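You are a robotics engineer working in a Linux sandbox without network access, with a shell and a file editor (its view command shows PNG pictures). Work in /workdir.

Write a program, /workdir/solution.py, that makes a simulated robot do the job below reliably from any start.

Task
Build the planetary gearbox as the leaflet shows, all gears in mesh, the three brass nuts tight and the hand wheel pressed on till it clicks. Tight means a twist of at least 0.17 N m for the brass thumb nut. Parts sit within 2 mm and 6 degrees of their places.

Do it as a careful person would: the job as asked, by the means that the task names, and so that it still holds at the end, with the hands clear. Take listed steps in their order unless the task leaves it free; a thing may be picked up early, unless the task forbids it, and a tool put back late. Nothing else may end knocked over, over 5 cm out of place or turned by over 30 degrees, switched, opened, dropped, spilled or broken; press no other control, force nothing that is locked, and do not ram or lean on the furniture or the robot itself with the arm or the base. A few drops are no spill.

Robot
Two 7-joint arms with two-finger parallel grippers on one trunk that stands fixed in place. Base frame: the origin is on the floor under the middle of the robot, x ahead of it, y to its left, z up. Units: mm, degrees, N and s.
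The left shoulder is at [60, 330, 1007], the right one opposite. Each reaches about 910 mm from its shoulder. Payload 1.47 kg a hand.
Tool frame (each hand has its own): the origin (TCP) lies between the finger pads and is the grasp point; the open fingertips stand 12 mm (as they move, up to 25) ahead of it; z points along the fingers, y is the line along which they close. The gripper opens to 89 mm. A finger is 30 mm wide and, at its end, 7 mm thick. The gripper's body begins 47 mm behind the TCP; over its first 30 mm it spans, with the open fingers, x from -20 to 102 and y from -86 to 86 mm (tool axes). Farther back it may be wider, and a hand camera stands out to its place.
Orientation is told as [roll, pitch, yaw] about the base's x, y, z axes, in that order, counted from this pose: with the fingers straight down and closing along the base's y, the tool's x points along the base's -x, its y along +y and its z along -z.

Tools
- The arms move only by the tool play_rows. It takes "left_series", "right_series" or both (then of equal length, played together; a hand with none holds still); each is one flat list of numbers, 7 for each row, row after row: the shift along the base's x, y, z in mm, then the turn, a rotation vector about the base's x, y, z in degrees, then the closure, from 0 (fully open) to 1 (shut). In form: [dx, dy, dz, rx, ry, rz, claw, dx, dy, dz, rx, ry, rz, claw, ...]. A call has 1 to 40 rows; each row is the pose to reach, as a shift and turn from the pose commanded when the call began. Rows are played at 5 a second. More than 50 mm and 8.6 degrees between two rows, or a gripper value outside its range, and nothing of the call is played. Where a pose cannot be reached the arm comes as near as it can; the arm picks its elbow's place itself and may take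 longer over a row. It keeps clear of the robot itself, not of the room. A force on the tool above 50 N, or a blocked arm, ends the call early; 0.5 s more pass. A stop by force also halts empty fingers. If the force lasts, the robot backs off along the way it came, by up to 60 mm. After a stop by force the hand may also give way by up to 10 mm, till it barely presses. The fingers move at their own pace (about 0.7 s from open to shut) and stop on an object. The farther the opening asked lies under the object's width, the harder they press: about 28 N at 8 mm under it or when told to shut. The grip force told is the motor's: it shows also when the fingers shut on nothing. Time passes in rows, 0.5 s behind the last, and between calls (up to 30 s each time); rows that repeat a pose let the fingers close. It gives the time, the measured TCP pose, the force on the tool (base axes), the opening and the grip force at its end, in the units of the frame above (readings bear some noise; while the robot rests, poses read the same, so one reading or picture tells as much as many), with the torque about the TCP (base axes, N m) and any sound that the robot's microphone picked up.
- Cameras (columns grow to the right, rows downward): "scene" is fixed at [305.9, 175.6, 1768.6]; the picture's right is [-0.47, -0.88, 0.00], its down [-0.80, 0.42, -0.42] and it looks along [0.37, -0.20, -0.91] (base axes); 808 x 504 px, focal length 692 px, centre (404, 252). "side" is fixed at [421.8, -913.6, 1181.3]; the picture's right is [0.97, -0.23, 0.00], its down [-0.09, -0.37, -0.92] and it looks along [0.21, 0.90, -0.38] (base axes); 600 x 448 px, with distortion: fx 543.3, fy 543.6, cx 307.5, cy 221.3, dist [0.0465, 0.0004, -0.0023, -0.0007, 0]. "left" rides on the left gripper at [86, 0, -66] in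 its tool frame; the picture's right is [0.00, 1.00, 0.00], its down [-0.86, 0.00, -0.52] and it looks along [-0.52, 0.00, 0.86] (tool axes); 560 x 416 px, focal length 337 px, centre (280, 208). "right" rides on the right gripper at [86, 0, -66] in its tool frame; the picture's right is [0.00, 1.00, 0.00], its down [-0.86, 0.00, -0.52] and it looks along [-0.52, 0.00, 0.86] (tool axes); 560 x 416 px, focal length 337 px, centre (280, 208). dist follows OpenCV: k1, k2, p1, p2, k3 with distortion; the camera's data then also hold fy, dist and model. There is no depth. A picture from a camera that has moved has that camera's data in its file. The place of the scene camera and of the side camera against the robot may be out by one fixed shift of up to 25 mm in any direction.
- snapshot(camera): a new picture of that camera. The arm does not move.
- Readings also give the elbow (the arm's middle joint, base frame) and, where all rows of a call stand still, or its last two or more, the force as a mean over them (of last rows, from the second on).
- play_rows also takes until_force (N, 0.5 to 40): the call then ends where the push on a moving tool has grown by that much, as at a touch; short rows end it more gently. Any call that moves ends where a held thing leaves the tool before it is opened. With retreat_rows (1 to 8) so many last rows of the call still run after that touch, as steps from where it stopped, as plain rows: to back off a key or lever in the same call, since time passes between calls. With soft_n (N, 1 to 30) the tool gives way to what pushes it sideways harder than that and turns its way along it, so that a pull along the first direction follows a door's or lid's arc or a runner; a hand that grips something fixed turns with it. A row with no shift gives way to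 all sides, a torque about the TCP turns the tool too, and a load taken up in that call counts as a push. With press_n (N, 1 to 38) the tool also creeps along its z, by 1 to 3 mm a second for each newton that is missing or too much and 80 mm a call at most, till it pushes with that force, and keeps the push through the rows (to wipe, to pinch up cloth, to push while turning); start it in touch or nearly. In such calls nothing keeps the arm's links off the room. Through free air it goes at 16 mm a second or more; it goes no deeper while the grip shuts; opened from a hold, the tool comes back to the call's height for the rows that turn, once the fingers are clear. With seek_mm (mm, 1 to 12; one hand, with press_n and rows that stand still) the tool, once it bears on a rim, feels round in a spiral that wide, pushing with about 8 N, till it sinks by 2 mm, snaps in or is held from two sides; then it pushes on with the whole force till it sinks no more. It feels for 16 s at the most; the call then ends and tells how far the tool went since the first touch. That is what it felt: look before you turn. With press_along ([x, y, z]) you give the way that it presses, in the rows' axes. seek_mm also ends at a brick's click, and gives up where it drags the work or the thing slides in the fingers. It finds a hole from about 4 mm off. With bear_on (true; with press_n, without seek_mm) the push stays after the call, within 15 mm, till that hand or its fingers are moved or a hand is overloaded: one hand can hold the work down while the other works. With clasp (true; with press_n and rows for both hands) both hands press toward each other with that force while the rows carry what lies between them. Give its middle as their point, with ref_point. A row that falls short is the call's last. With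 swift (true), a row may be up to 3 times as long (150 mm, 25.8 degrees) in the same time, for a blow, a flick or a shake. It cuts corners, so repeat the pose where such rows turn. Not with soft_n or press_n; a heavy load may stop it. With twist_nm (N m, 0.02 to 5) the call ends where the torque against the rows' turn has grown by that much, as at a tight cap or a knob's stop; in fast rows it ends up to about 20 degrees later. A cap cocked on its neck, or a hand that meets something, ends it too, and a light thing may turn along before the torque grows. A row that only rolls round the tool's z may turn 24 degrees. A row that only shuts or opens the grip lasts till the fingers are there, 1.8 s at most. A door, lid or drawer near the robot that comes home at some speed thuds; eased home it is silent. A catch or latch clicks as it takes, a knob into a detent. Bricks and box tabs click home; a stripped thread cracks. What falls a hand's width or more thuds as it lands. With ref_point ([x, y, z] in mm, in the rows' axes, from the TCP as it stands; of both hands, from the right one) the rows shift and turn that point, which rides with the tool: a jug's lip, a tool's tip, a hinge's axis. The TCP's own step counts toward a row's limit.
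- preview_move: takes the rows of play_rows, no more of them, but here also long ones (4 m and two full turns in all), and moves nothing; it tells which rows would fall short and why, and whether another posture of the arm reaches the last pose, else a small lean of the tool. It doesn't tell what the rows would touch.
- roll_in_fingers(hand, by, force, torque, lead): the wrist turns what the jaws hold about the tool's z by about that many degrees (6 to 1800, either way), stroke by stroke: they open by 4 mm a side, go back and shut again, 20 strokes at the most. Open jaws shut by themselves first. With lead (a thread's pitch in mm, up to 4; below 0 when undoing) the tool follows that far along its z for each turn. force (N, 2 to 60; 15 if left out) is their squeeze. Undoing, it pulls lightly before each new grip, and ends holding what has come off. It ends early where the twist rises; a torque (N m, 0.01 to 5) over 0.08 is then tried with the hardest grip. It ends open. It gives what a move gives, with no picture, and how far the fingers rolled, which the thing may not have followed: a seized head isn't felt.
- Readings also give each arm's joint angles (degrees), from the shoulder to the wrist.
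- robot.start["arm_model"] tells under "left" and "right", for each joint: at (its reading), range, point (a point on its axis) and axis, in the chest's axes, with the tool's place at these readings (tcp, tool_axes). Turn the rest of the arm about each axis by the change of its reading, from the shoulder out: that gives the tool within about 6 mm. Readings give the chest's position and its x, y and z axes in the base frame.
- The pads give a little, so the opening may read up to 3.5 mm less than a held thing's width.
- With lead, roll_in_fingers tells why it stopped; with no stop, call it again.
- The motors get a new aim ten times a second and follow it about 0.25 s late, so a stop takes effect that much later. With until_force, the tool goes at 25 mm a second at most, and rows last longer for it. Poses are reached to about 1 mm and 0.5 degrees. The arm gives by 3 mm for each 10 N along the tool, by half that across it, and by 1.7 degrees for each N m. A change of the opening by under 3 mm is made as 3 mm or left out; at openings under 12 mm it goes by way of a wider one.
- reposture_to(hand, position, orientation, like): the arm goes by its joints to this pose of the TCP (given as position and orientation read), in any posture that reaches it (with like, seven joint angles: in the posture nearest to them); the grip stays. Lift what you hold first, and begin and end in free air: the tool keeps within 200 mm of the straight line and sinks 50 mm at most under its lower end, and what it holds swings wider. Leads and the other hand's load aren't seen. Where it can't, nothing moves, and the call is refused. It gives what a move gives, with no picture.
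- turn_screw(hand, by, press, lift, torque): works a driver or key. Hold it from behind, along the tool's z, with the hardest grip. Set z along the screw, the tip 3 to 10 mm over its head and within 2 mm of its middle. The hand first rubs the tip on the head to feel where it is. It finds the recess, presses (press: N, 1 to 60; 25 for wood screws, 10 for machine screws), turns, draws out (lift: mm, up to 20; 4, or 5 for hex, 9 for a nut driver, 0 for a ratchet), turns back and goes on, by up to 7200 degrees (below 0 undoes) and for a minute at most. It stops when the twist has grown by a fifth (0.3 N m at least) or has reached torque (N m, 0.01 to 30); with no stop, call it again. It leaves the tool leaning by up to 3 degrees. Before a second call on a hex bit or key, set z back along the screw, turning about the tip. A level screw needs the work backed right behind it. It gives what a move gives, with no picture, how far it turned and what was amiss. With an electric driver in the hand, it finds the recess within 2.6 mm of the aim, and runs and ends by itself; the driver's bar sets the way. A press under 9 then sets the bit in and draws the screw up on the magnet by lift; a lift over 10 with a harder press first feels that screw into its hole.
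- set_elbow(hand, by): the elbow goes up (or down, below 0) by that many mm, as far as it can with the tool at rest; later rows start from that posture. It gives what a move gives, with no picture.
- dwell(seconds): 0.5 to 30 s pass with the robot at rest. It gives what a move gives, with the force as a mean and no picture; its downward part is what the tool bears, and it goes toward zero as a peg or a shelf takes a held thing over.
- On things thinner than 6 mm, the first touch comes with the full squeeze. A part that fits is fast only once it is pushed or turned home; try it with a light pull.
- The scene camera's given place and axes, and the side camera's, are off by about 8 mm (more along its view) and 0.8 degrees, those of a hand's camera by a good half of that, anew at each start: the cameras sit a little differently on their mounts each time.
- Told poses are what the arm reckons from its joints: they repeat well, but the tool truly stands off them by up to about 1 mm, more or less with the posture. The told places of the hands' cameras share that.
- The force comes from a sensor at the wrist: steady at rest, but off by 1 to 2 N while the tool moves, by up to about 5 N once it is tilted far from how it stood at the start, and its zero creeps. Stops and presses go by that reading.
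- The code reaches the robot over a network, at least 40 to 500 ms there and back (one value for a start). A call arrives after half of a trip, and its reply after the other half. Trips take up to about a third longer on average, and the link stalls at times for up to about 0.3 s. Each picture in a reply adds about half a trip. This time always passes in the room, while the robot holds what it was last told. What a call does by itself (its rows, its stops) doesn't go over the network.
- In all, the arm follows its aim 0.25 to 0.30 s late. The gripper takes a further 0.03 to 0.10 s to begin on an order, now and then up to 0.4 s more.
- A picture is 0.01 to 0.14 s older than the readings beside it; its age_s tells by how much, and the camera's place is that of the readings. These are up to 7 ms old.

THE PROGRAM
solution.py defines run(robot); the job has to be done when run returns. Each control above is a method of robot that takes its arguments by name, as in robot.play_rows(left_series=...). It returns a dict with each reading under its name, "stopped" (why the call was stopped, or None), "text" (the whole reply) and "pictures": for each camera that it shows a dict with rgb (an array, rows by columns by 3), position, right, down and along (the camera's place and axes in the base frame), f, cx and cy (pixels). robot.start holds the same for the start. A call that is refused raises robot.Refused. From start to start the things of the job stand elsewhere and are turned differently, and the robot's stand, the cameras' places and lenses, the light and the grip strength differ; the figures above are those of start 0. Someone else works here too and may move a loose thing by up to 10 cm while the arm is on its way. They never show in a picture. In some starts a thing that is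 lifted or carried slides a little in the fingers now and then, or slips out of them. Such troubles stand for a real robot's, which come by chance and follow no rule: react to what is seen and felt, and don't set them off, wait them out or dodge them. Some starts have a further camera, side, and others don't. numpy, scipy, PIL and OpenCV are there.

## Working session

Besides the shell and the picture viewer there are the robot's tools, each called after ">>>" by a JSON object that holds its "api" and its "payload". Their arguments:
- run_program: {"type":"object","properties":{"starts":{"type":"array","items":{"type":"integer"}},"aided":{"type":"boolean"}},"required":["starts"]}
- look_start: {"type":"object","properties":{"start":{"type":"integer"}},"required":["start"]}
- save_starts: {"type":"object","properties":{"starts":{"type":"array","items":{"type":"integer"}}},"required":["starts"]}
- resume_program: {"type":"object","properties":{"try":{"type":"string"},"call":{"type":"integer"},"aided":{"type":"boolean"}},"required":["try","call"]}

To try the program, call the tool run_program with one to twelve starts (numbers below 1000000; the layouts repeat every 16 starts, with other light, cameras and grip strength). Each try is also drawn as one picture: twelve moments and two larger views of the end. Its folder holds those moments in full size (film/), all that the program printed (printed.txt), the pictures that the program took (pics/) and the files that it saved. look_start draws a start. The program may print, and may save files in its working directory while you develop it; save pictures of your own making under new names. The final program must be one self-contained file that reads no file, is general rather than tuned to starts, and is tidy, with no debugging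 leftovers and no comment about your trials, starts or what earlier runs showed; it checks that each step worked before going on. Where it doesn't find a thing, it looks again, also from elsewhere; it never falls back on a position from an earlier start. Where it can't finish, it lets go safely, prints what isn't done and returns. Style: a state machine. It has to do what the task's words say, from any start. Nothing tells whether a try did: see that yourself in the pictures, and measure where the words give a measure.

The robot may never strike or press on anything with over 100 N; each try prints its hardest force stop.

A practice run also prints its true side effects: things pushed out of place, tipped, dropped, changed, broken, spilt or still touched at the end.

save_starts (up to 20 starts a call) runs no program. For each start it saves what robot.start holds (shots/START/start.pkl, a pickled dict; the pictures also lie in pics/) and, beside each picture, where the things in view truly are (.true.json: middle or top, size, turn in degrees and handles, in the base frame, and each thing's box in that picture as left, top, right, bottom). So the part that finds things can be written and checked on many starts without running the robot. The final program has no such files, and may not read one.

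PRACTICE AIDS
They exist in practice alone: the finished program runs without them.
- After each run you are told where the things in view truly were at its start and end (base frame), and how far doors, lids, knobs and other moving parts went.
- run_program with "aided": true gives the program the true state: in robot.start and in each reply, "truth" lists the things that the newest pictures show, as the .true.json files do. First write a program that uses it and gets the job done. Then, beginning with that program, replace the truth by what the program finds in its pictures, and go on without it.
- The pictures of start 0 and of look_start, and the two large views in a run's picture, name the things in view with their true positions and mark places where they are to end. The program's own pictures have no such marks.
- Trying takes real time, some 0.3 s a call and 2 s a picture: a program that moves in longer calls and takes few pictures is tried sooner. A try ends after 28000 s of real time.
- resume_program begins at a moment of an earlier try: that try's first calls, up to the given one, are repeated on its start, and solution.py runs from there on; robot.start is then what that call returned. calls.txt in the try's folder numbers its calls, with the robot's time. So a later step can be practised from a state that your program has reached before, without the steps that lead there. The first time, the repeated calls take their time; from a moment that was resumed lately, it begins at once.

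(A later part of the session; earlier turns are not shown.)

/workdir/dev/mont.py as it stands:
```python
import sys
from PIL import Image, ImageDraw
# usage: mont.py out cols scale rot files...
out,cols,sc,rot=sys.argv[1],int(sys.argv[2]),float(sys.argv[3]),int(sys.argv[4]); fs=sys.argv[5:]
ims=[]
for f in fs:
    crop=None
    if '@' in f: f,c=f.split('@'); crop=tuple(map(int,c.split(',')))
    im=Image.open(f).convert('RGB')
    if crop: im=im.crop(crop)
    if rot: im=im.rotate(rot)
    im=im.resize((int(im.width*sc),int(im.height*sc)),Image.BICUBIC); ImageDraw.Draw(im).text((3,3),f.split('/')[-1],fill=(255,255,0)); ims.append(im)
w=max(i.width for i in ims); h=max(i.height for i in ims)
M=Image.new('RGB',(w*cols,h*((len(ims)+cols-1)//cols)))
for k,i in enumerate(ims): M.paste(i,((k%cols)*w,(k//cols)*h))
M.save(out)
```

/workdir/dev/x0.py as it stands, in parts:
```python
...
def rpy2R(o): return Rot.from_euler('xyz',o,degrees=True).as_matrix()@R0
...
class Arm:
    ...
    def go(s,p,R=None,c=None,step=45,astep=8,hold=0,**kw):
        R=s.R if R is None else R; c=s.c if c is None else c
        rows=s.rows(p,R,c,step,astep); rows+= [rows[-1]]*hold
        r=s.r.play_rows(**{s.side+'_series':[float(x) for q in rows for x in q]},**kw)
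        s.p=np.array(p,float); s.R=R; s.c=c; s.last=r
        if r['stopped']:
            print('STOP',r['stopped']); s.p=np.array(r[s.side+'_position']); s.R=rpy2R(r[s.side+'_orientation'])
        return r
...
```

View /tmp/a.png

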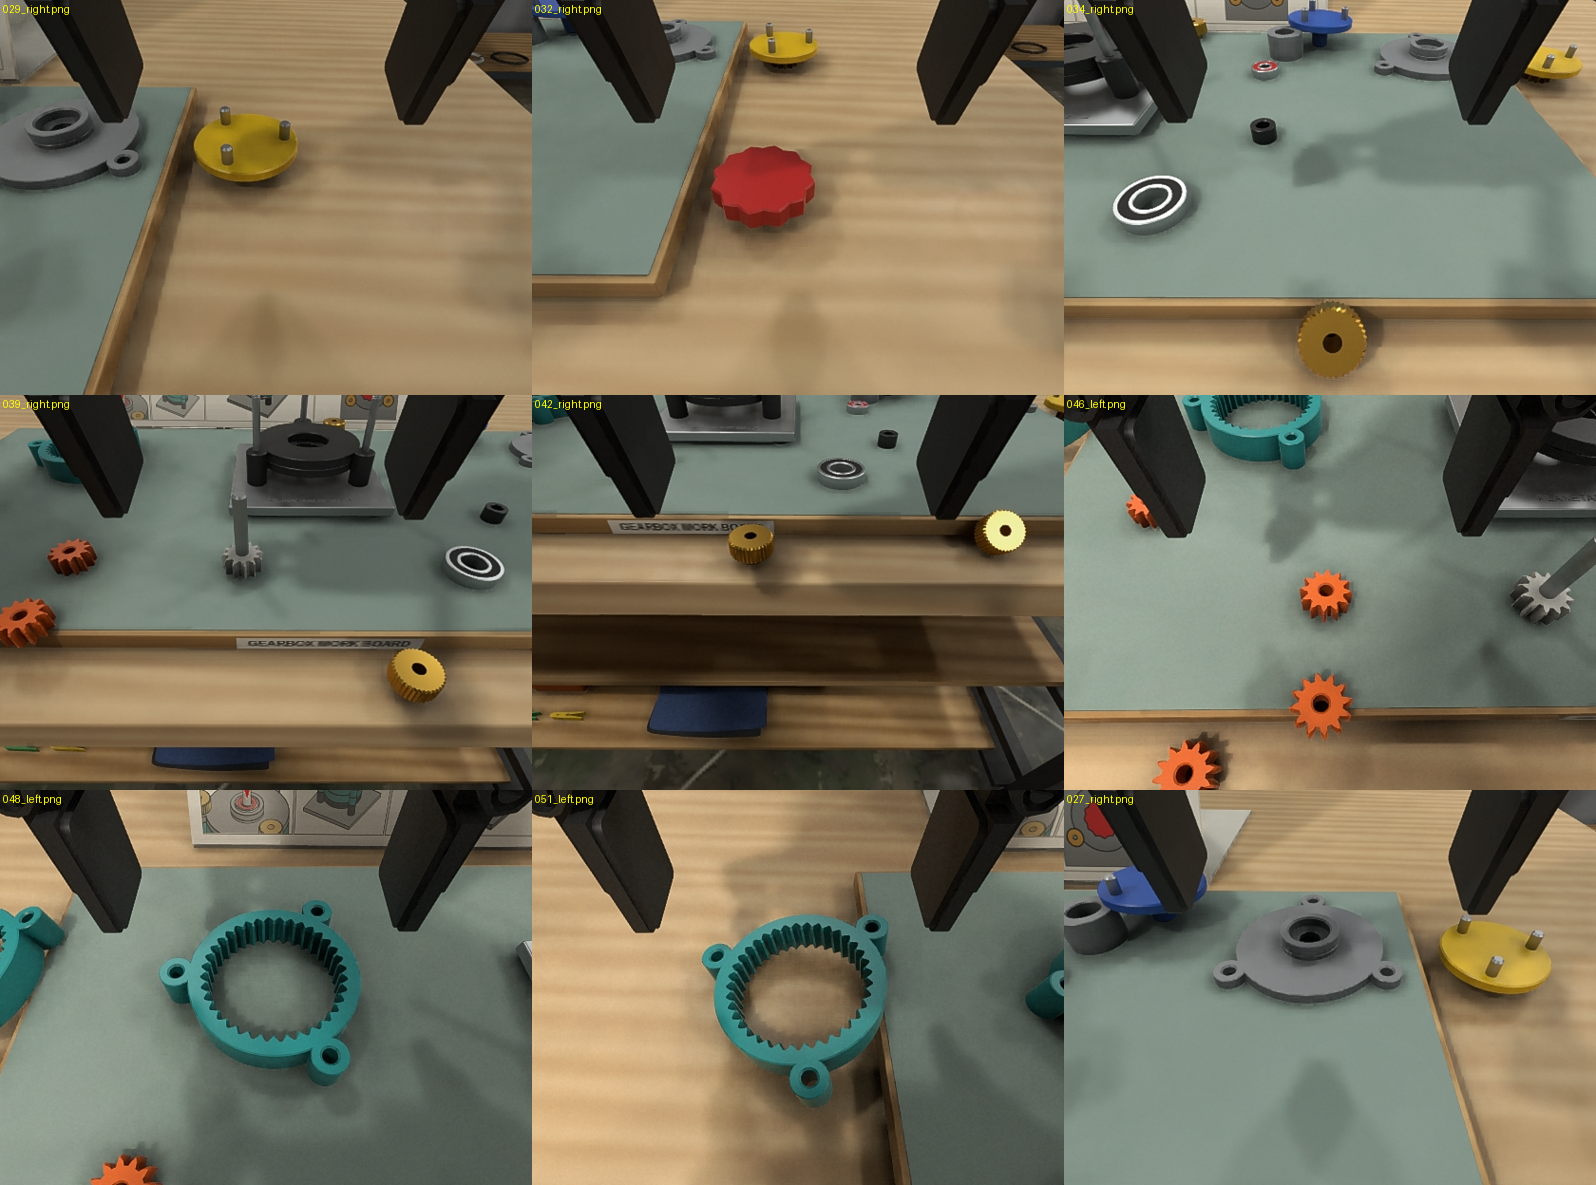

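```bash
cd /workdir
cat dev/x0.py > solution.py; cat >> solution.py <<'E'
def pr(tag,r,s):
    print(tag,r['clock'],r['stopped'],r[s+'_position'],r[s+'_orientation'],'F',r[s+'_wrist_force'],'M',r[s+'_moment'],'gap',r[s+'_finger_gap'],r[s+'_gripper_force'],r[s+'_joint angles'],{k:v for k,v in r.items() if not k.startswith(('left','right','chest')) and k not in('text','clock','stopped','pictures','truth')})
def run(robot):
    R=Arm(robot,'right'); L=Arm(robot,'left')
    # settling
    r=R.go([600,-330,900],rpy2R([0,0,0])); pr('go',r,'right')
    for k in range(2): pr('dwell',robot.dwell(seconds=0.5),'right')
    for d in (0.2,0.2,0.2,-0.2,-0.2,0.5,1,-1):
        pr(f'step{d}',R.go(R.p+[d,d,0]),'right')
    # touch
    for c in (0,0.25,0.5,0.7,0.85,1.0):
        R.go([620,-340,800],c=c,hold=3)
        r=R.go([620,-340,750],step=2,until_force=3); pr(f'touch c={c}',r,'right')
        if c==0: print(r['text'])
        pr('  dwell',robot.dwell(seconds=0.5),'right')
        r=R.go(R.p+[0,0,20]); pr('  up20',r,'right')
        R.p=np.array(r['right_position'])
    # pictures of the gripper
    R.go([520,-60,930],rpy2R([0,0,90]),c=0)
    L.go([500,160,1000],rpy2R([0,0,0]))
    print(robot.preview_move(left_series=[0,0,0,0,0,-90,0])['text'])
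    R.go([520,-200,930],rpy2R([0,0,0]),c=0)
    for c in (0,0.5,0.75,1):
        R.go(R.p,c=c,hold=3); robot.snapshot(camera='right'); robot.snapshot(camera='side')
    L.go([400,330,1050])
    # base mobility: closed fingers behind the near left stud pillar
    R.go([640,-70,900],c=1)
    R.go([715,-70,890],rpy2R([0,-8,0]),c=0,hold=3)
    r=R.go([715,-70,790],step=4,until_force=5); pr('down',r,'right')
    robot.snapshot(camera='right'); robot.snapshot(camera='side')
E
```

```text
(no output)
```

>>> {"api": "run_program", "payload": {"starts": [0], "aided": true}}

```text
start 0: the program ran to its end; ended at 111 s after 57 calls; force stops 0; side effects: gb base is still touched; picture: runs/003_start0/film.png
truly, at the start (base frame, mm): gearbox base middle [715.0, -70.0, 796.0], turned -90.0 degrees; large bearing middle [638.0, -250.0, 758.0], turned -5.0 degrees; output carrier middle [812.0, -235.0, 771.0], turned -98.0 degrees; middle carrier middle [775.0, -430.0, 754.0], turned -84.0 degrees; planet gear middle [553.0, 82.0, 759.0], turned -173.0 degrees; planet gear middle [663.0, 179.0, 759.0], turned 100.0 degrees; planet gear middle [530.0, 135.0, 745.0], turned 161.0 degrees; planet gear middle [623.0, 272.0, 745.0], turned -153.0 degrees; planet gear middle [581.0, 228.0, 759.0], turned 10.0 degrees; planet gear middle [604.0, 80.0, 759.0], turned -5.0 degrees; ring gear middle [762.0, 293.0, 756.0], turned -24.0 degrees; ring gear middle [750.0, 130.0, 763.0], turned -1.0 degrees; input sun gear middle [602.0, -23.0, 778.0], turned 128.0 degrees; gearbox cover middle [785.0, -328.0, 761.0], turned -90.0 degrees; small bearing middle [748.0, -192.0, 757.0], turned -41.0 degrees; shaft spacer middle [658.0, -204.0, 759.0], turned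 -68.0 degrees
truly, at the end (base frame, mm): gearbox base middle [715.0, -70.0, 796.0], turned -90.0 degrees; large bearing middle [638.0, -250.0, 758.0], turned -5.0 degrees; output carrier middle [812.0, -235.0, 771.0], turned -98.0 degrees; middle carrier middle [775.0, -430.0, 754.0], turned -84.0 degrees; planet gear middle [553.0, 82.0, 759.0], turned -173.0 degrees; planet gear middle [663.0, 179.0, 759.0], turned 100.0 degrees; planet gear middle [530.0, 135.0, 745.0], turned 161.0 degrees; planet gear middle [623.0, 272.0, 745.0], turned -153.0 degrees; planet gear middle [581.0, 228.0, 759.0], turned 10.0 degrees; planet gear middle [604.0, 80.0, 759.0], turned -5.0 degrees; ring gear middle [762.0, 293.0, 756.0], turned -24.0 degrees; ring gear middle [750.0, 130.0, 763.0], turned -1.0 degrees; input sun gear middle [602.0, -23.0, 778.0], turned 128.0 degrees; gearbox cover middle [785.0, -328.0, 761.0], turned -90.0 degrees; small bearing middle [748.0, -192.0, 757.0], turned -41.0 degrees; shaft spacer middle [658.0, -204.0, 759.0], turned -68.0 degrees
e, as far along as the tool got [620.3, -339.9, 779.4] [0.1, 0.0, -0.1] F [-0.4, 0.1, 0.6] M [-0.01, -0.07, 0.0] gap 12.8 0.0 [123.7, -64.4, -107.7, 101.5, -66.7, 69.2, -143.0] {'stopped in row 13 (right hand)': "the force on the tool changed by as much as was asked; the commanded pose now lies on the row's line, as far along as the tool got"}
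  dwell 60.8 None [620.3, -340.1, 779.4] [0.1, 0.0, -0.1] F [-0.7, 0.2, 1.1] M [-0.01, -0.04, -0.01] gap 12.8 0.1 [123.7, -64.4, -107.7, 101.6, -66.7, 69.1, -143.0] {}
  up20 62.2 None [620.0, -340.1, 799.4] [0.1, 0.0, -0.1] F [-0.3, 0.4, 0.0] M [-0.04, -0.05, 0.0] gap 12.8 0.1 [122.9, -63.0, -105.8, 101.5, -65.1, 70.8, -143.6] {}
STOP stopped in row 13 (right hand): the force on the tool changed by as much as was asked; the commanded pose now lies on the row's line, as far along as the tool got
touch c=1.0 67.9 stopped in row 13 (right hand): the force on the tool changed by as much as was asked; the commanded pose now lies on the row's line, as far along as the tool got [619.7, -339.7, 778.5] [0.1, 0.0, -0.1] F [-0.3, 0.2, 0.3] M [-0.02, -0.05, 0.0] gap 0.0 22.5 [123.6, -64.5, -107.7, 101.7, -66.9, 69.1, -142.9] {'stopped in row 13 (right hand)': "the force on the tool changed by as much as was asked; the commanded pose now lies on the row's line, as far along as the tool got"}
  dwell 69.4 None [619.7, -339.7, 778.5] [0.1, 0.0, -0.1] F [-0.4, 0.3, 0.2] M [-0.05, -0.07, 0.0] gap 0.0 22.9 [123.6, -64.5, -107.7, 101.7, -66.9, 69.1, -142.9] {}
  up20 70.7 None [619.4, -340.4, 798.2] [0.1, 0.0, -0.2] F [-0.3, -0.1, -0.1] M [0.01, -0.05, 0.0] gap 0.0 22.4 [122.8, -63.0, -105.8, 101.7, -65.2, 70.7, -143.4] {}
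left hand would fall short: row 1 (row 1: joint 7 at its end (1 is at the shoulder); short by 0.0 mm and 21.0 degrees; another posture of the arm reaches the last pose)
STOP stopped in row 21 (right hand): the force on the tool changed by as much as was asked; the commanded pose now lies on the row's line, as far along as the tool got
down 108.9 stopped in row 21 (right hand): the force on the tool changed by as much as was asked; the commanded pose now lies on the row's line, as far along as the tool got [748.1, -159.1, 774.3] [4.3, -7.0, -29.2] F [-1.2, -0.5, 1.7] M [0.11, -0.14, 0.03] gap 89.2 1.1 [159.6, -96.0, -79.8, 63.6, -105.2, 90.1, -109.3] {'stopped in row 21 (right hand)': "the force on the tool changed by as much as was asked; the commanded pose now lies on the row's line, as far along as the tool got"}
```

```bash
cd /workdir; sed -e 's/stopped in row \([0-9]*\) (right hand): the force on the tool changed by as much as was asked; the commanded pose now lies on the row.s line, as far along as the tool got/STOP\1/g' -e 's/{.stopped.*//' runs/003_start0/printed.txt | grep -v '^STOP' | cut -c1-220 | grep -v '^left_\|^chest'
```

```text
go 4.0 None [600.0, -329.2, 900.4] [0.1, 0.0, -0.1] F [0.0, 0.1, 0.4] M [-0.01, -0.01, 0.0] gap 88.8 0.0 [117.9, -54.6, -95.4, 102.5, -55.8, 78.4, -144.8] {}
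dwell 5.5 None [600.1, -329.3, 900.5] [0.1, 0.0, -0.1] F [-0.2, 0.3, 0.3] M [-0.05, -0.03, -0.01] gap 88.8 0.1 [117.9, -54.6, -95.4, 102.4, -55.8, 78.4, -144.8] {}
dwell 7.0 None [600.1, -329.3, 900.5] [0.1, 0.0, -0.1] F [0.0, 0.2, 0.1] M [-0.02, -0.01, -0.01] gap 88.8 0.0 [117.9, -54.6, -95.4, 102.4, -55.8, 78.4, -144.8] {}
step0.2 9.1 None [600.1, -329.3, 900.5] [0.1, 0.0, -0.1] F [-0.2, 0.1, 0.2] M [-0.02, -0.04, 0.0] gap 88.8 0.0 [117.9, -54.6, -95.4, 102.4, -55.8, 78.4, -144.8] {}
step0.2 10.3 None [600.1, -329.3, 900.5] [0.1, 0.0, -0.1] F [-0.2, 0.1, 0.3] M [-0.01, -0.03, 0.0] gap 88.8 0.1 [117.9, -54.6, -95.4, 102.4, -55.8, 78.4, -144.8] {}
step0.2 11.7 None [600.1, -329.3, 900.5] [0.1, 0.0, -0.1] F [-0.1, 0.2, 0.1] M [-0.02, -0.02, 0.0] gap 88.8 0.0 [117.9, -54.6, -95.4, 102.4, -55.8, 78.4, -144.8] {}
step-0.2 12.9 None [600.1, -329.3, 900.5] [0.1, 0.0, -0.1] F [-0.2, 0.3, 0.5] M [-0.05, -0.04, 0.0] gap 88.8 0.0 [117.9, -54.6, -95.4, 102.4, -55.8, 78.4, -144.8] {}
step-0.2 14.1 None [600.1, -329.3, 900.5] [0.1, 0.0, -0.1] F [-0.2, 0.1, 0.3] M [-0.01, -0.04, 0.0] gap 88.8 0.0 [117.9, -54.6, -95.4, 102.4, -55.8, 78.4, -144.8] {}
step0.5 15.4 None [600.1, -329.3, 900.5] [0.1, 0.0, -0.1] F [-0.2, 0.2, 0.3] M [-0.03, -0.04, 0.0] gap 88.8 0.0 [117.9, -54.6, -95.4, 102.4, -55.8, 78.4, -144.8] {}
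step1 16.7 None [601.7, -328.2, 900.2] [0.1, 0.0, -0.1] F [-0.4, 0.2, 0.0] M [-0.03, -0.07, 0.0] gap 88.8 0.1 [118.3, -54.7, -95.6, 102.1, -55.8, 78.4, -144.9] {}
step-1 18.1 None [601.3, -329.3, 900.2] [0.1, 0.0, -0.1] F [-0.3, 0.1, -0.2] M [-0.01, -0.05, 0.0] gap 88.8 0.0 [118.1, -54.6, -95.5, 102.2, -55.8, 78.4, -144.9] {}
touch c=0 25.2 STOP19 [620.5, -339.5, 766.2] [0.1, 0.0, -0.1] F [-0.2, 0.0, 0.3] M [0.02, -0.04, 0.0] gap 88.8 0.0 [124.4, -65.0, -109.3, 101.6, -67.4, 67.7, -142.8] 
clock: 25.2
right_position: [620.5, -339.5, 766.2]
right_orientation: [0.1, 0.0, -0.1]
right_wrist_force: [-0.2, 0.0, 0.3]
right_moment: [0.02, -0.04, 0.0]
right_finger_gap: 88.8
right_gripper_force: 0.0
right_joint angles: [124.4, -65.0, -109.3, 101.6, -67.4, 67.7, -142.8]
right_elbow: [255.1, -526.9, 1115.1]
right joints allow a turn about the tool's z of: [350.0, -30.0]
  dwell 26.7 None [620.5, -339.5, 766.3] [0.1, 0.0, -0.1] F [-0.3, 0.2, 0.3] M [-0.03, -0.06, -0.01] gap 88.8 0.1 [124.4, -65.0, -109.3, 101.6, -67.4, 67.7, -142.8] {}
  up20 27.9 None [619.7, -339.6, 785.6] [0.1, 0.0, -0.1] F [-0.2, 0.2, 0.3] M [-0.03, -0.03, -0.01] gap 88.8 0.1 [123.5, -63.5, -107.4, 101.8, -65.8, 69.3, -143.3] {}
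touch c=0.25 34.1 STOP16 [620.8, -339.9, 773.6] [0.1, 0.0, -0.1] F [-0.1, -0.2, 0.4] M [0.01, -0.01, -0.01] gap 66.8 0.0 [124.1, -64.6, -108.5, 101.5, -66.9, 68.4, -143.0] 
  dwell 35.6 None [620.8, -339.9, 773.6] [0.1, 0.0, -0.1] F [-0.4, 0.1, -0.1] M [-0.02, -0.07, -0.01] gap 66.8 0.0 [124.0, -64.6, -108.5, 101.5, -66.9, 68.4, -143.0] {}
  up20 36.9 None [620.1, -340.3, 793.7] [0.1, 0.0, -0.1] F [-0.2, 0.1, -0.1] M [-0.02, -0.03, -0.01] gap 66.8 0.0 [123.2, -63.1, -106.5, 101.6, -65.3, 70.0, -143.5] {}
touch c=0.5 42.7 STOP14 [620.4, -339.9, 777.4] [0.1, 0.0, -0.1] F [-0.4, 0.2, 0.3] M [-0.01, -0.06, 0.0] gap 44.8 0.1 [123.8, -64.4, -108.0, 101.6, -66.7, 68.8, -143.1] 
  dwell 44.2 None [620.4, -339.9, 777.4] [0.1, 0.0, -0.1] F [-0.4, 0.2, 0.0] M [-0.03, -0.06, -0.01] gap 44.8 0.1 [123.8, -64.4, -108.0, 101.6, -66.7, 68.8, -143.0] {}
  up20 45.5 None [619.9, -340.3, 797.5] [0.1, 0.0, -0.1] F [0.2, 0.1, 0.2] M [-0.02, 0.03, 0.0] gap 44.8 0.0 [123.0, -62.9, -106.1, 101.6, -65.0, 70.5, -143.6] {}
touch c=0.7 50.9 STOP13 [620.5, -340.1, 779.1] [0.1, 0.0, -0.1] F [-0.2, 0.3, 0.2] M [0.0, -0.04, -0.01] gap 26.8 0.0 [123.8, -64.4, -107.8, 101.5, -66.6, 69.0, -143.1] 
  dwell 52.5 None [620.5, -340.2, 779.1] [0.1, 0.0, -0.1] F [-0.3, 0.1, 0.2] M [-0.02, -0.06, -0.01] gap 26.8 0.1 [123.8, -64.4, -107.8, 101.5, -66.7, 69.0, -143.1] {}
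  up20 53.8 None [620.3, -339.7, 798.7] [0.1, 0.0, -0.1] F [-0.3, 0.2, 0.1] M [-0.03, -0.06, -0.01] gap 26.8 0.1 [123.1, -62.9, -105.9, 101.4, -65.0, 70.7, -143.5] {}
touch c=0.85 59.3 STOP13 [620.3, -339.9, 779.4] [0.1, 0.0, -0.1] F [-0.4, 0.1, 0.6] M [-0.01, -0.07, 0.0] gap 12.8 0.0 [123.7, -64.4, -107.7, 101.5, -66.7, 69.2, -143.0] 
  dwell 60.8 None [620.3, -340.1, 779.4] [0.1, 0.0, -0.1] F [-0.7, 0.2, 1.1] M [-0.01, -0.04, -0.01] gap 12.8 0.1 [123.7, -64.4, -107.7, 101.6, -66.7, 69.1, -143.0] {}
  up20 62.2 None [620.0, -340.1, 799.4] [0.1, 0.0, -0.1] F [-0.3, 0.4, 0.0] M [-0.04, -0.05, 0.0] gap 12.8 0.1 [122.9, -63.0, -105.8, 101.5, -65.1, 70.8, -143.6] {}
touch c=1.0 67.9 STOP13 [619.7, -339.7, 778.5] [0.1, 0.0, -0.1] F [-0.3, 0.2, 0.3] M [-0.02, -0.05, 0.0] gap 0.0 22.5 [123.6, -64.5, -107.7, 101.7, -66.9, 69.1, -142.9] 
  dwell 69.4 None [619.7, -339.7, 778.5] [0.1, 0.0, -0.1] F [-0.4, 0.3, 0.2] M [-0.05, -0.07, 0.0] gap 0.0 22.9 [123.6, -64.5, -107.7, 101.7, -66.9, 69.1, -142.9] {}
  up20 70.7 None [619.4, -340.4, 798.2] [0.1, 0.0, -0.2] F [-0.3, -0.1, -0.1] M [0.01, -0.05, 0.0] gap 0.0 22.4 [122.8, -63.0, -105.8, 101.7, -65.2, 70.7, -143.4] {}
left hand would fall short: row 1 (row 1: joint 7 at its end (1 is at the shoulder); short by 0.0 mm and 21.0 degrees; another posture of the arm reaches the last pose)
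down 108.9 STOP21 [748.1, -159.1, 774.3] [4.3, -7.0, -29.2] F [-1.2, -0.5, 1.7] M [0.11, -0.14, 0.03] gap 89.2 1.1 [159.6, -96.0, -79.8, 63.6, -105.2, 90.1, -109.3] 
```

View /workdir/runs/003_start0/film.png

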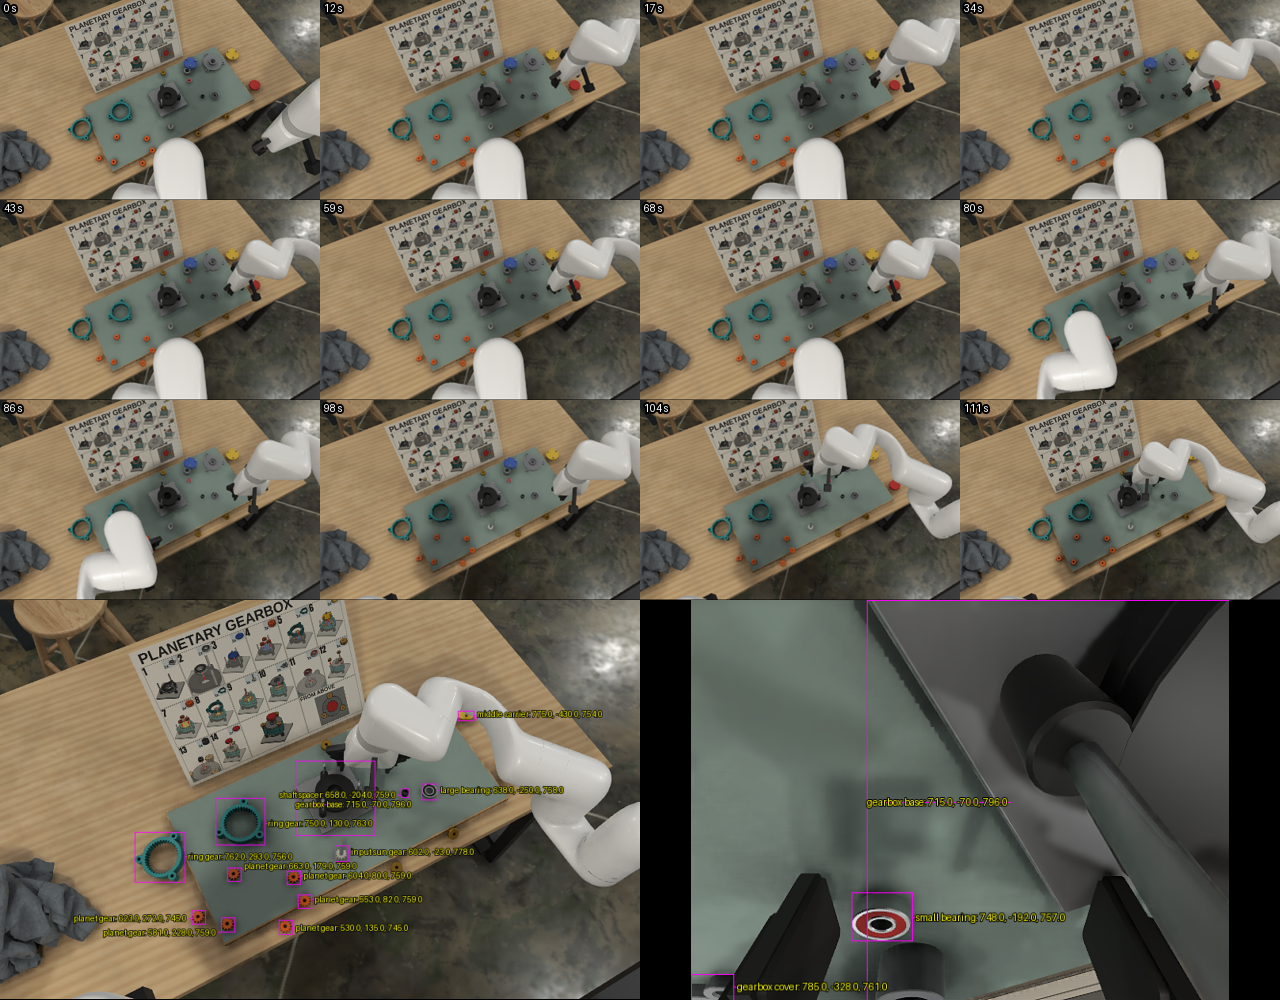

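```bash
cd /workdir
cat > dev/x1.py <<'E'
import numpy as np, time, pickle, os, cv2
from scipy.spatial.transform import Rotation as Rot
R0=np.diag([-1.,1,-1])
def rpy2R(o): return Rot.from_euler('xyz',o,degrees=True).as_matrix()@R0
def R2rpy(R): return Rot.from_matrix(R@R0).as_euler('xyz',degrees=True)
def ypr(yaw,pitch=0,roll=0): return rpy2R([roll,pitch,yaw])
def rv(R): return Rot.from_matrix(R).as_rotvec(degrees=True)
def Rv(v): return Rot.from_rotvec(v,degrees=True).as_matrix()
def tip(g): return float(np.interp(g,[0,12.8,26.8,44.8,66.8,78,89],[25,25.4,25.1,23.4,19.6,16.4,12.2]))
CT=np.array([86.,0,-66]); CA=np.array([-0.5193,0,0.8546])
A=lambda *v: np.array(v,float)
class Arm:
    def __init__(s,robot,side,gap=None):
        s.r=robot; s.side=side; s.last=robot.start; s.p=s.mp; s.R=s.mR; s.g=s.last[side+'_finger_gap'] if gap is None else gap
    mp=property(lambda s: np.array(s.last[s.side+'_position']))
    mR=property(lambda s: rpy2R(s.last[s.side+'_orientation']))
    F=property(lambda s: np.array(s.last[s.side+'_wrist_force']))
    gap=property(lambda s: s.last[s.side+'_finger_gap'])
    def pr(s,tag):
        r=s.last; k=s.side
        ex={a:v for a,v in r.items() if not a.startswith(('left','right','chest','stopped')) and a not in('text','clock','pictures','truth')}
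        print(f"{tag:12s} t{r['clock']} p{r[k+'_position']} o{r[k+'_orientation']} F{r[k+'_wrist_force']} M{r[k+'_moment']} g{r[k+'_finger_gap']}/{r[k+'_gripper_force']}",(r['stopped'] or '')[:90],ex or '')
    def play(s,poses,g=None,**kw):
        if g is not None: s.g=g
        c=min(1,max(0,1-s.g/89))
        rows=[float(x) for p,R in poses for x in (*(p-s.p),*rv(R@s.R.T),c)]
        s.last=r=s.r.play_rows(**{s.side+'_series':rows},**kw)
        p,R=poses[-1]
        if r['stopped'] or 'press_n' in kw or np.linalg.norm(p-s.mp)>4 or np.linalg.norm(rv(R@s.mR.T))>2:
            if not r['stopped'] and 'press_n' not in kw: print('SHORT',p.round(1),s.mp,R2rpy(R).round(1),R2rpy(s.mR).round(1))
            s.p,s.R=s.mp,s.mR
        else: s.p,s.R=np.array(p,float),R
        return r
    def go(s,p=None,R=None,g=None,step=45,astep=8,hold=0,**kw):
        p=s.p if p is None else np.array(p,float); R=s.R if R is None else R
        d=p-s.p; w=rv(R@s.R.T)
        n=int(max(1,np.ceil(np.linalg.norm(d)/step),np.ceil(np.linalg.norm(w)/astep))); n=min(n,40-hold)
        poses=[(s.p+d*k/n,Rv(w*k/n)@s.R) for k in range(1,n+1)]
        return s.play(poses+poses[-1:]*hold,g,**kw)
    def by(s,d,**kw): return s.go(s.p+d,**kw)
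    def grip(s,g): return s.go(g=g,hold=1)
    def settle(s,a=1.6,n=16):
        poses=[(s.p+a*(1-k/n)*A(np.cos(k*np.pi/2.5),np.sin(k*np.pi/2.5),0.7*np.cos(k*np.pi/2.5+2)),s.R) for k in range(n+1)]
        return s.play(poses)
    def posture(s,p,R,like=None):
        kw={} if like is None else {'like':list(like)}
        s.last=s.r.reposture_to(hand=s.side,position=[float(x) for x in p],orientation=[float(x) for x in R2rpy(R)],**kw); s.p,s.R=np.array(p,float),R
    def dwell(s,t=0.5): s.last=s.r.dwell(seconds=t)
    def snap(s): 
        r=s.r.snapshot(camera=s.side); s.truth=r.get('truth'); return r['pictures'][s.side]
    def look(s,tgt,dist,R):
        s.go(np.array(tgt)-dist*(R@CA)-R@CT,R); return s.snap()
E
cat dev/x1.py > solution.py; cat >> solution.py <<'E'
def run(robot):
    R=Arm(robot,'right'); L=Arm(robot,'left')
    L.go([350,400,1080])
    R.posture([620,-200,950],ypr(-160),like=[10,30,0,90,0,60,0]); R.pr('posture'); print(R.last['right_joint angles'], R.last['clock'])
    for d in ([10,0,0],[0,10,0],[-10,0,0],[0,-10,0],[0,0,-20],[0,0,20]):
        R.by(d); e0=R.mp-R.p; R.settle(); print(d,e0.round(1),(R.mp-R.p).round(1),rv(R.mR@R.R.T).round(2))
    R.go([705,-70,900],ypr(-180,0),g=20,hold=2); R.pr('over'); R.snap()
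    # fingers on the far side of the plate
    Rl=ypr(-180,15)
    R.go([780,-110,880],Rl,g=20); R.pr('behind')
    t=A(795,-110,757)-Rl[:,2]*25
    R.go([t[0],t[1],880]); R.pr('behind')
    R.go(t,step=5,until_force=5); R.pr('down'); R.snap()
    R.by([-40,0,0],step=1.5,until_force=25); R.pr('push'); R.dwell(); R.pr('push'); R.snap()
    R.by([-50,0,0],step=3,until_force=25); R.pr('push'); R.dwell(); R.pr('push'); R.snap()
    R.by([10,0,0]); R.by([0,0,120]); R.snap(); robot.snapshot(camera='side')
E
```

```text
(no output)
```

>>> {"api": "run_program", "payload": {"starts": [0], "aided": true}}

```text
start 0: the program ran to its end; ended at 74 s after 30 calls; force stops 0; side effects: none; picture: runs/004_start0/film.png
truly, at the start (base frame, mm): gearbox base middle [715.0, -70.0, 796.0], turned -90.0 degrees; large bearing middle [638.0, -250.0, 758.0], turned -5.0 degrees; output carrier middle [812.0, -235.0, 771.0], turned -98.0 degrees; middle carrier middle [775.0, -430.0, 754.0], turned -84.0 degrees; planet gear middle [553.0, 82.0, 759.0], turned -173.0 degrees; planet gear middle [663.0, 179.0, 759.0], turned 100.0 degrees; planet gear middle [530.0, 135.0, 745.0], turned 161.0 degrees; planet gear middle [623.0, 272.0, 745.0], turned -153.0 degrees; planet gear middle [581.0, 228.0, 759.0], turned 10.0 degrees; planet gear middle [604.0, 80.0, 759.0], turned -5.0 degrees; ring gear middle [762.0, 293.0, 756.0], turned -24.0 degrees; ring gear middle [750.0, 130.0, 763.0], turned -1.0 degrees; input sun gear middle [602.0, -23.0, 778.0], turned 128.0 degrees; gearbox cover middle [785.0, -328.0, 761.0], turned -90.0 degrees; small bearing middle [748.0, -192.0, 757.0], turned -41.0 degrees; shaft spacer middle [658.0, -204.0, 759.0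], turned -68.0 degrees
truly, at the end (base frame, mm): gearbox base middle [669.0, -66.0, 796.0], turned -93.0 degrees; large bearing middle [637.0, -250.0, 758.0], turned -5.0 degrees; output carrier middle [811.0, -235.0, 771.0], turned -98.0 degrees; middle carrier middle [775.0, -430.0, 754.0], turned -84.0 degrees; planet gear middle [552.0, 82.0, 759.0], turned -173.0 degrees; planet gear middle [662.0, 179.0, 759.0], turned 100.0 degrees; planet gear middle [530.0, 135.0, 745.0], turned 161.0 degrees; planet gear middle [623.0, 272.0, 745.0], turned -153.0 degrees; planet gear middle [580.0, 228.0, 759.0], turned 10.0 degrees; planet gear middle [603.0, 80.0, 759.0], turned -5.0 degrees; ring gear middle [761.0, 293.0, 756.0], turned -25.0 degrees; ring gear middle [749.0, 130.0, 763.0], turned -1.0 degrees; input sun gear middle [599.0, -23.0, 778.0], turned 130.0 degrees; gearbox cover middle [784.0, -328.0, 761.0], turned -90.0 degrees; small bearing middle [747.0, -192.0, 757.0], turned -41.0 degrees; shaft spacer middle [657.0, -204.0, 759.0], turned -68.0 degrees
posture      t6.2 p[619.7, -199.6, 949.1] o[0.2, 0.0, -160.1] F[-0.2, -0.3, -0.1] M[0.04, -0.03, -0.01] g88.8/0.0  
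[7.6, 21.1, 6.7, 92.5, -2.8, 66.5, -4.9] 6.2
[10, 0, 0] [ 0.2 -0.6  0. ] [ 0.4 -0.2 -0.4] [-0.19 -0.07  0.  ]
[0, 10, 0] [-0.2  0.   0. ] [0.2 0.3 0.3] [-0.19 -0.07  0.  ]
[-10, 0, 0] [-0.2 -0.1 -0.7] [-0.1  0.4  0.5] [-0.19 -0.07  0.  ]
[0, -10, 0] [-0.7  0.4  0.1] [-0.2  0.   0.5] [-0.19 -0.07  0.  ]
[0, 0, -20] [0.2 0.4 0.5] [ 0.1  0.3 -0.5] [-0.19 -0.07  0.  ]
[0, 0, 20] [-0.6 -0.1 -0.6] [ 0.  -0.1  0.2] [-0.19 -0.07  0.  ]
over         t43.1 p[705.0, -69.8, 899.5] o[-0.1, 0.1, 179.8] F[-0.1, 0.2, 0.2] M[-0.03, -0.02, -0.01] g19.6/0.1  
behind       t45.5 p[779.6, -110.1, 879.7] o[-0.1, 15.1, 179.8] F[-1.0, -0.2, 0.2] M[0.04, -0.16, 0.02] g19.6/0.1  
behind       t46.8 p[788.4, -109.8, 880.6] o[-0.1, 15.2, 179.8] F[-0.3, 0.2, 0.1] M[-0.04, -0.07, 0.02] g19.6/0.0  
down         t51.6 p[788.4, -110.3, 800.1] o[-0.2, 15.2, 179.8] F[-1.1, -0.6, 0.3] M[0.04, -0.13, 0.06] g19.6/0.1 stopped in row 18 (right hand): the force on the tool changed by as much as was asked; the 
SHORT [ 748.4 -110.3  800.1] [ 754.3 -112.2  806.9] [ -0.2  15.2 179.8] [ -0.4  15.  178.8]
push         t58.9 p[754.3, -112.2, 806.9] o[-0.4, 15.0, 178.8] F[10.6, -0.3, 3.8] M[0.19, 0.3, -0.47] g19.6/0.0  
push         t60.4 p[754.3, -112.2, 806.8] o[-0.4, 15.0, 178.8] F[10.5, -0.3, 3.7] M[0.18, 0.31, -0.47] g19.6/0.1  
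push         t65.7 p[704.2, -114.2, 804.0] o[0.1, 15.7, 179.3] F[8.2, -3.6, 2.5] M[0.04, -0.23, -0.15] g19.2/0.1  
push         t67.3 p[704.2, -114.3, 804.1] o[0.1, 15.7, 179.3] F[9.0, -3.3, 2.1] M[0.03, -0.22, -0.17] g19.2/0.1  
SHORT [ 714.3 -112.2  806.9] [ 708.7 -111.5  800.8] [ -0.4  15.  178.8] [  0.2  15.1 179.9]
```

```bash
cd /workdir; ls runs/004_start0/pics runs/004_start0/film | tr '\n' ' '; P=runs/004_start0; python3 dev/mont.py /tmp/a.png 3 0.9 0 $(ls $P/pics/0[1-9]*png)
```

```text
runs/004_start0/film: 00_0s.png 01_6s.png 02_12s.png 03_23s.png 04_29s.png 05_35s.png 06_41s.png 07_47s.png 08_52s.png 09_66s.png 10_72s.png 11_74s.png  runs/004_start0/pics: 000_left.json 000_left.png 000_right.json 000_right.png 000_scene.json 000_scene.png 000_side.json 000_side.png 023_right.json 023_right.png 028_right.json 028_right.png 033_right.json 033_right.png 037_right.json 037_right.png 041_right.json 041_right.png 042_side.json 042_side.png 
```

View /tmp/a.png

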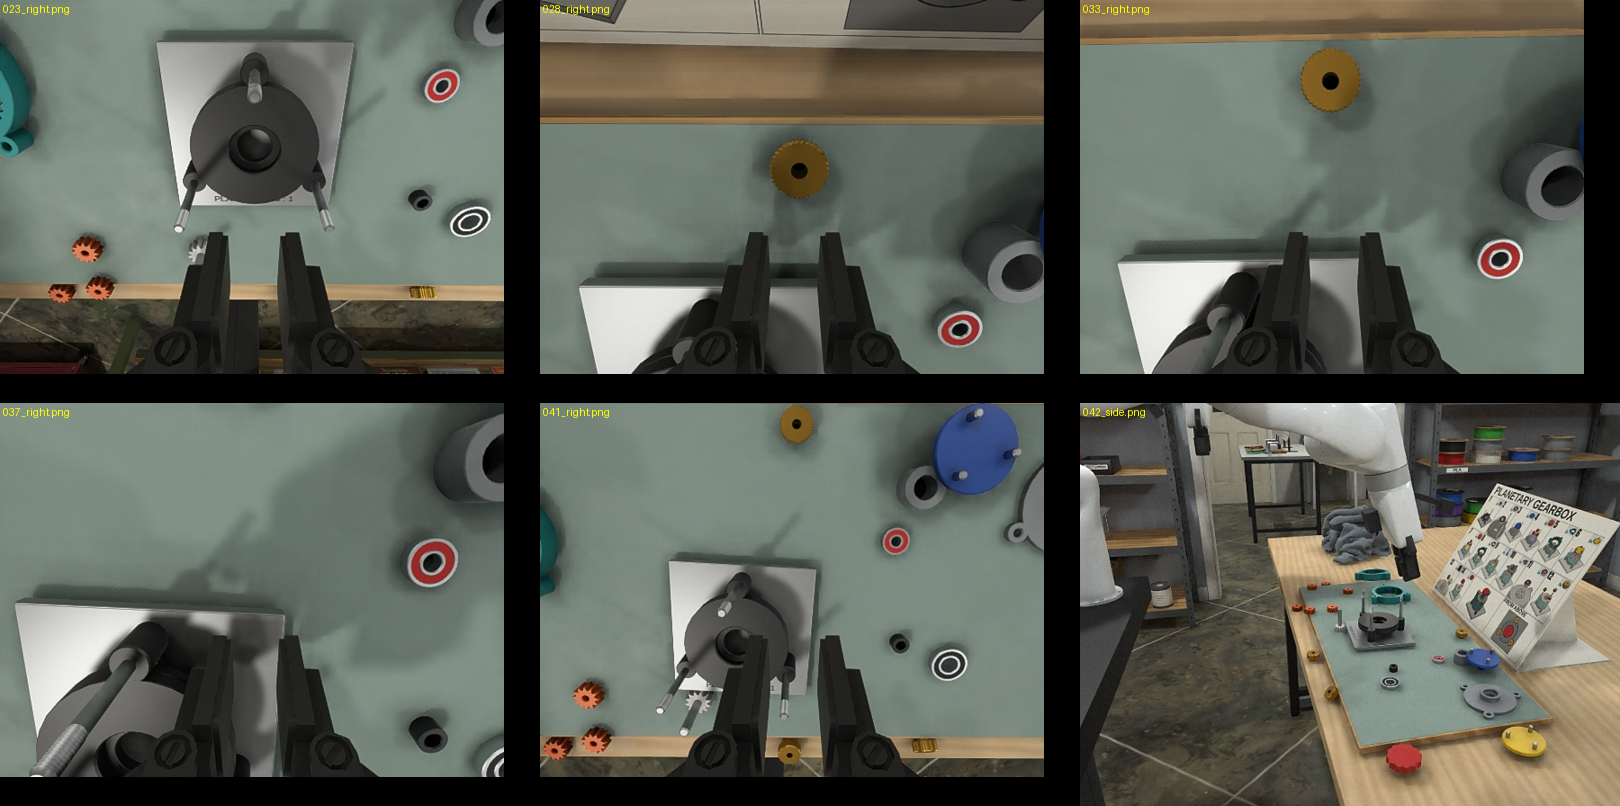

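```bash
cd /workdir
cat dev/x1.py > solution.py; cat >> solution.py <<'E'
def run(robot):
    R=Arm(robot,'right'); L=Arm(robot,'left')
    L.go([350,400,1080])
    R.posture([620,-200,950],ypr(-160),like=[10,30,0,90,0,60,0])
    robot.snapshot(camera='scene')
    for yaw in (-60,-120,-180,-240,-290):
        R.go([695,-90,890],ypr(yaw),g=89); R.pr('cal'); R.snap()
    for p,yaw,pitch in (([650,-70,900],-180,0),([695,-130,930],-180,0),([695,-40,900],-180,15),([690,-70,880],-180,-25),([700,-70,870],-90,-25),([700,-70,870],-30,-30)):
        R.go(p,ypr(yaw,pitch)); R.pr('cal'); R.snap()
    R.go([620,-200,950],ypr(-90))
    for t,views in (([638,-250,760],((-60,-20),(-180,10),(-270,-25))),([658,-204,760],((-60,-20),(-180,10))),([640,-430,750],((-60,-30),(-180,15),(-270,-30))),([775,-430,755],((-20,-35),(-180,25))),([785,-328,760],((-20,-35),(-180,25))),([748,-192,760],((-20,-25),(-180,20))),([812,-235,770],((-20,-35),(-180,30))),([602,-23,775],((-30,-30),(-180,10),(-270,-25))),([540,-120,745],((-30,-25),(-180,10),(-270,-25)))):
        for yaw,pitch in views:
            Rr=ypr(yaw,pitch); R.go([R.p[0],R.p[1],900]); p=np.array(t)-170*(Rr@CA)-Rr@CT
            R.go([p[0]-15,p[1],900],Rr); R.look(t,170,Rr); R.pr(str(t))
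    R.go([R.p[0],R.p[1],920]); R.go([690,-70,900],ypr(-180,0))
    R.go([717,-70,880],ypr(-180,5),g=89,hold=2)
    R.go([717,-70,796],step=5,until_force=4); R.pr('down'); R.snap()
    R.grip(60); R.pr('grip'); R.snap()
    R.by([0,0,10],step=2); R.dwell(); R.pr('lift'); R.snap()
    R.by([-30,-45,0],step=5); R.pr('carry')
    R.by([0,0,-14],step=1,until_force=8); R.pr('set')
    R.grip(89); R.by([0,0,100]); R.snap()
E
```

```text
(no output)
```

>>> {"api": "run_program", "payload": {"starts": [0], "aided": true}}

```text
start 0: the program ran to its end; ended at 211 s after 129 calls; force stops 0; side effects: none; picture: runs/005_start0/film.png
truly, at the start (base frame, mm): gearbox base middle [715.0, -70.0, 796.0], turned -90.0 degrees; large bearing middle [638.0, -250.0, 758.0], turned -5.0 degrees; output carrier middle [812.0, -235.0, 771.0], turned -98.0 degrees; middle carrier middle [775.0, -430.0, 754.0], turned -84.0 degrees; planet gear middle [553.0, 82.0, 759.0], turned -173.0 degrees; planet gear middle [663.0, 179.0, 759.0], turned 100.0 degrees; planet gear middle [530.0, 135.0, 745.0], turned 161.0 degrees; planet gear middle [623.0, 272.0, 745.0], turned -153.0 degrees; planet gear middle [581.0, 228.0, 759.0], turned 10.0 degrees; planet gear middle [604.0, 80.0, 759.0], turned -5.0 degrees; ring gear middle [762.0, 293.0, 756.0], turned -24.0 degrees; ring gear middle [750.0, 130.0, 763.0], turned -1.0 degrees; input sun gear middle [602.0, -23.0, 778.0], turned 128.0 degrees; gearbox cover middle [785.0, -328.0, 761.0], turned -90.0 degrees; small bearing middle [748.0, -192.0, 757.0], turned -41.0 degrees; shaft spacer middle [658.0, -204.0, 759.0], turned -68.0 degrees
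truly, at the end (base frame, mm): gearbox base middle [685.0, -116.0, 796.0], turned -90.0 degrees; large bearing middle [638.0, -250.0, 758.0], turned -6.0 degrees; output carrier middle [812.0, -235.0, 771.0], turned -98.0 degrees; middle carrier middle [775.0, -430.0, 754.0], turned -84.0 degrees; planet gear middle [553.0, 82.0, 759.0], turned -173.0 degrees; planet gear middle [663.0, 179.0, 759.0], turned 100.0 degrees; planet gear middle [530.0, 135.0, 745.0], turned 161.0 degrees; planet gear middle [623.0, 272.0, 745.0], turned -153.0 degrees; planet gear middle [581.0, 228.0, 759.0], turned 10.0 degrees; planet gear middle [604.0, 80.0, 759.0], turned -5.0 degrees; ring gear middle [762.0, 293.0, 756.0], turned -24.0 degrees; ring gear middle [750.0, 130.0, 763.0], turned -1.0 degrees; input sun gear middle [602.0, -23.0, 778.0], turned 128.0 degrees; gearbox cover middle [785.0, -328.0, 761.0], turned -90.0 degrees; small bearing middle [748.0, -192.0, 757.0], turned -41.0 degrees; shaft spacer middle [658.0, -204.0, 759.0], turned -68.0 degrees
22.4]
[812, -235, 770] t138.6 p[750.1, -235.2, 886.4] o[1.4, -33.9, -22.4] F[-1.0, -0.4, 0.0] M[0.06, -0.17, 0.13] g88.8/0.1  
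SHORT [ 759.3 -235.   900. ] [ 749.6 -235.2  899.4] [   0.   30. -180.] [  1.4 -34.  -22.4]
SHORT [ 774.3 -235.   839.8] [ 749.6 -235.2  899.4] [ -0.  30. 180.] [  1.4 -34.  -22.4]
[812, -235, 770] t143.2 p[749.6, -235.2, 899.4] o[1.4, -34.0, -22.4] F[-0.4, -0.4, 0.1] M[0.05, -0.11, 0.1] g88.8/0.0  
SHORT [551.   -2.2 900. ] [ 741.5 -226.2  900.7] [  0. -30. -30.] [  1.3 -34.  -21.9]
SHORT [566.   -2.2 842.5] [ 739.8 -224.2  899.7] [ -0. -30. -30.] [  1.4 -34.  -21.9]
[602, -23, 775] t147.8 p[739.8, -224.2, 899.7] o[1.4, -34.0, -21.9] F[-0.7, -0.5, -0.1] M[0.07, -0.15, 0.12] g88.8/0.0  
SHORT [575.5 -23.  900. ] [ 739.9 -224.1  899.7] [  0.  10. 180.] [  1.4 -34.  -21.9]
SHORT [590.5 -23.  853.5] [ 739.9 -224.1  899.7] [  0.  10. 180.] [  1.4 -34.  -21.9]
[602, -23, 775] t152.4 p[739.9, -224.1, 899.7] o[1.4, -34.0, -21.9] F[-0.7, -0.5, 0.0] M[0.06, -0.15, 0.12] g88.8/0.0  
[602, -23, 775] t159.8 p[601.9, -58.7, 846.0] o[0.2, -25.0, 89.8] F[-0.2, 0.4, -1.0] M[0.07, -0.01, 0.0] g88.8/0.1  
SHORT [ 494.2 -102.2  900. ] [510.7 -94.9 900.4] [  0. -25. -30.] [  0.1 -25.2 -11.7]
SHORT [ 509.2 -102.2  815.9] [510.9 -95.2 900.1] [  0. -25. -30.] [  0.1 -25.1 -11.6]
[540, -120, 745] t167.2 p[510.9, -95.2, 900.1] o[0.1, -25.1, -11.6] F[-0.5, -0.4, 0.0] M[0.07, -0.12, 0.08] g88.8/0.1  
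SHORT [ 513.5 -120.   900. ] [510.9 -95.2 900.1] [  0.  10. 180.] [  0.1 -25.1 -11.6]
SHORT [ 528.5 -120.   823.5] [510.9 -95.2 900.1] [  0.  10. 180.] [  0.1 -25.1 -11.6]
[540, -120, 745] t171.9 p[510.9, -95.2, 900.1] o[0.1, -25.1, -11.6] F[-0.7, -0.3, 0.1] M[0.06, -0.14, 0.08] g88.8/0.1  
[540, -120, 745] t179.3 p[539.9, -156.2, 816.3] o[0.1, -25.0, 90.1] F[-0.7, 0.2, -1.3] M[0.12, -0.07, -0.03] g88.8/0.1  
down         t191.4 p[716.7, -69.6, 796.0] o[0.1, 4.8, 180.0] F[-0.6, 0.0, 0.3] M[0.03, -0.09, 0.01] g88.8/0.1  
grip         t193.9 p[716.7, -69.2, 796.2] o[0.0, 4.9, -180.0] F[-0.6, 2.2, 0.8] M[0.1, -0.1, 0.05] g80.8/27.5  
lift         t198.5 p[716.9, -69.9, 806.0] o[0.1, 4.8, 180.0] F[-0.7, -0.1, -9.8] M[0.04, -0.14, 0.01] g80.8/28.5  
carry        t202.7 p[686.9, -115.4, 805.5] o[0.1, 4.8, 180.0] F[-0.6, -0.3, -9.9] M[0.05, -0.12, 0.01] g80.8/28.2  
set          t206.8 p[687.1, -115.2, 796.1] o[-0.1, 4.8, 179.8] F[0.6, -0.3, -7.0] M[0.06, -0.2, 0.03] g80.8/28.4 stopped in row 14 (right hand): the force on the tool changed by as much as was asked; the
```

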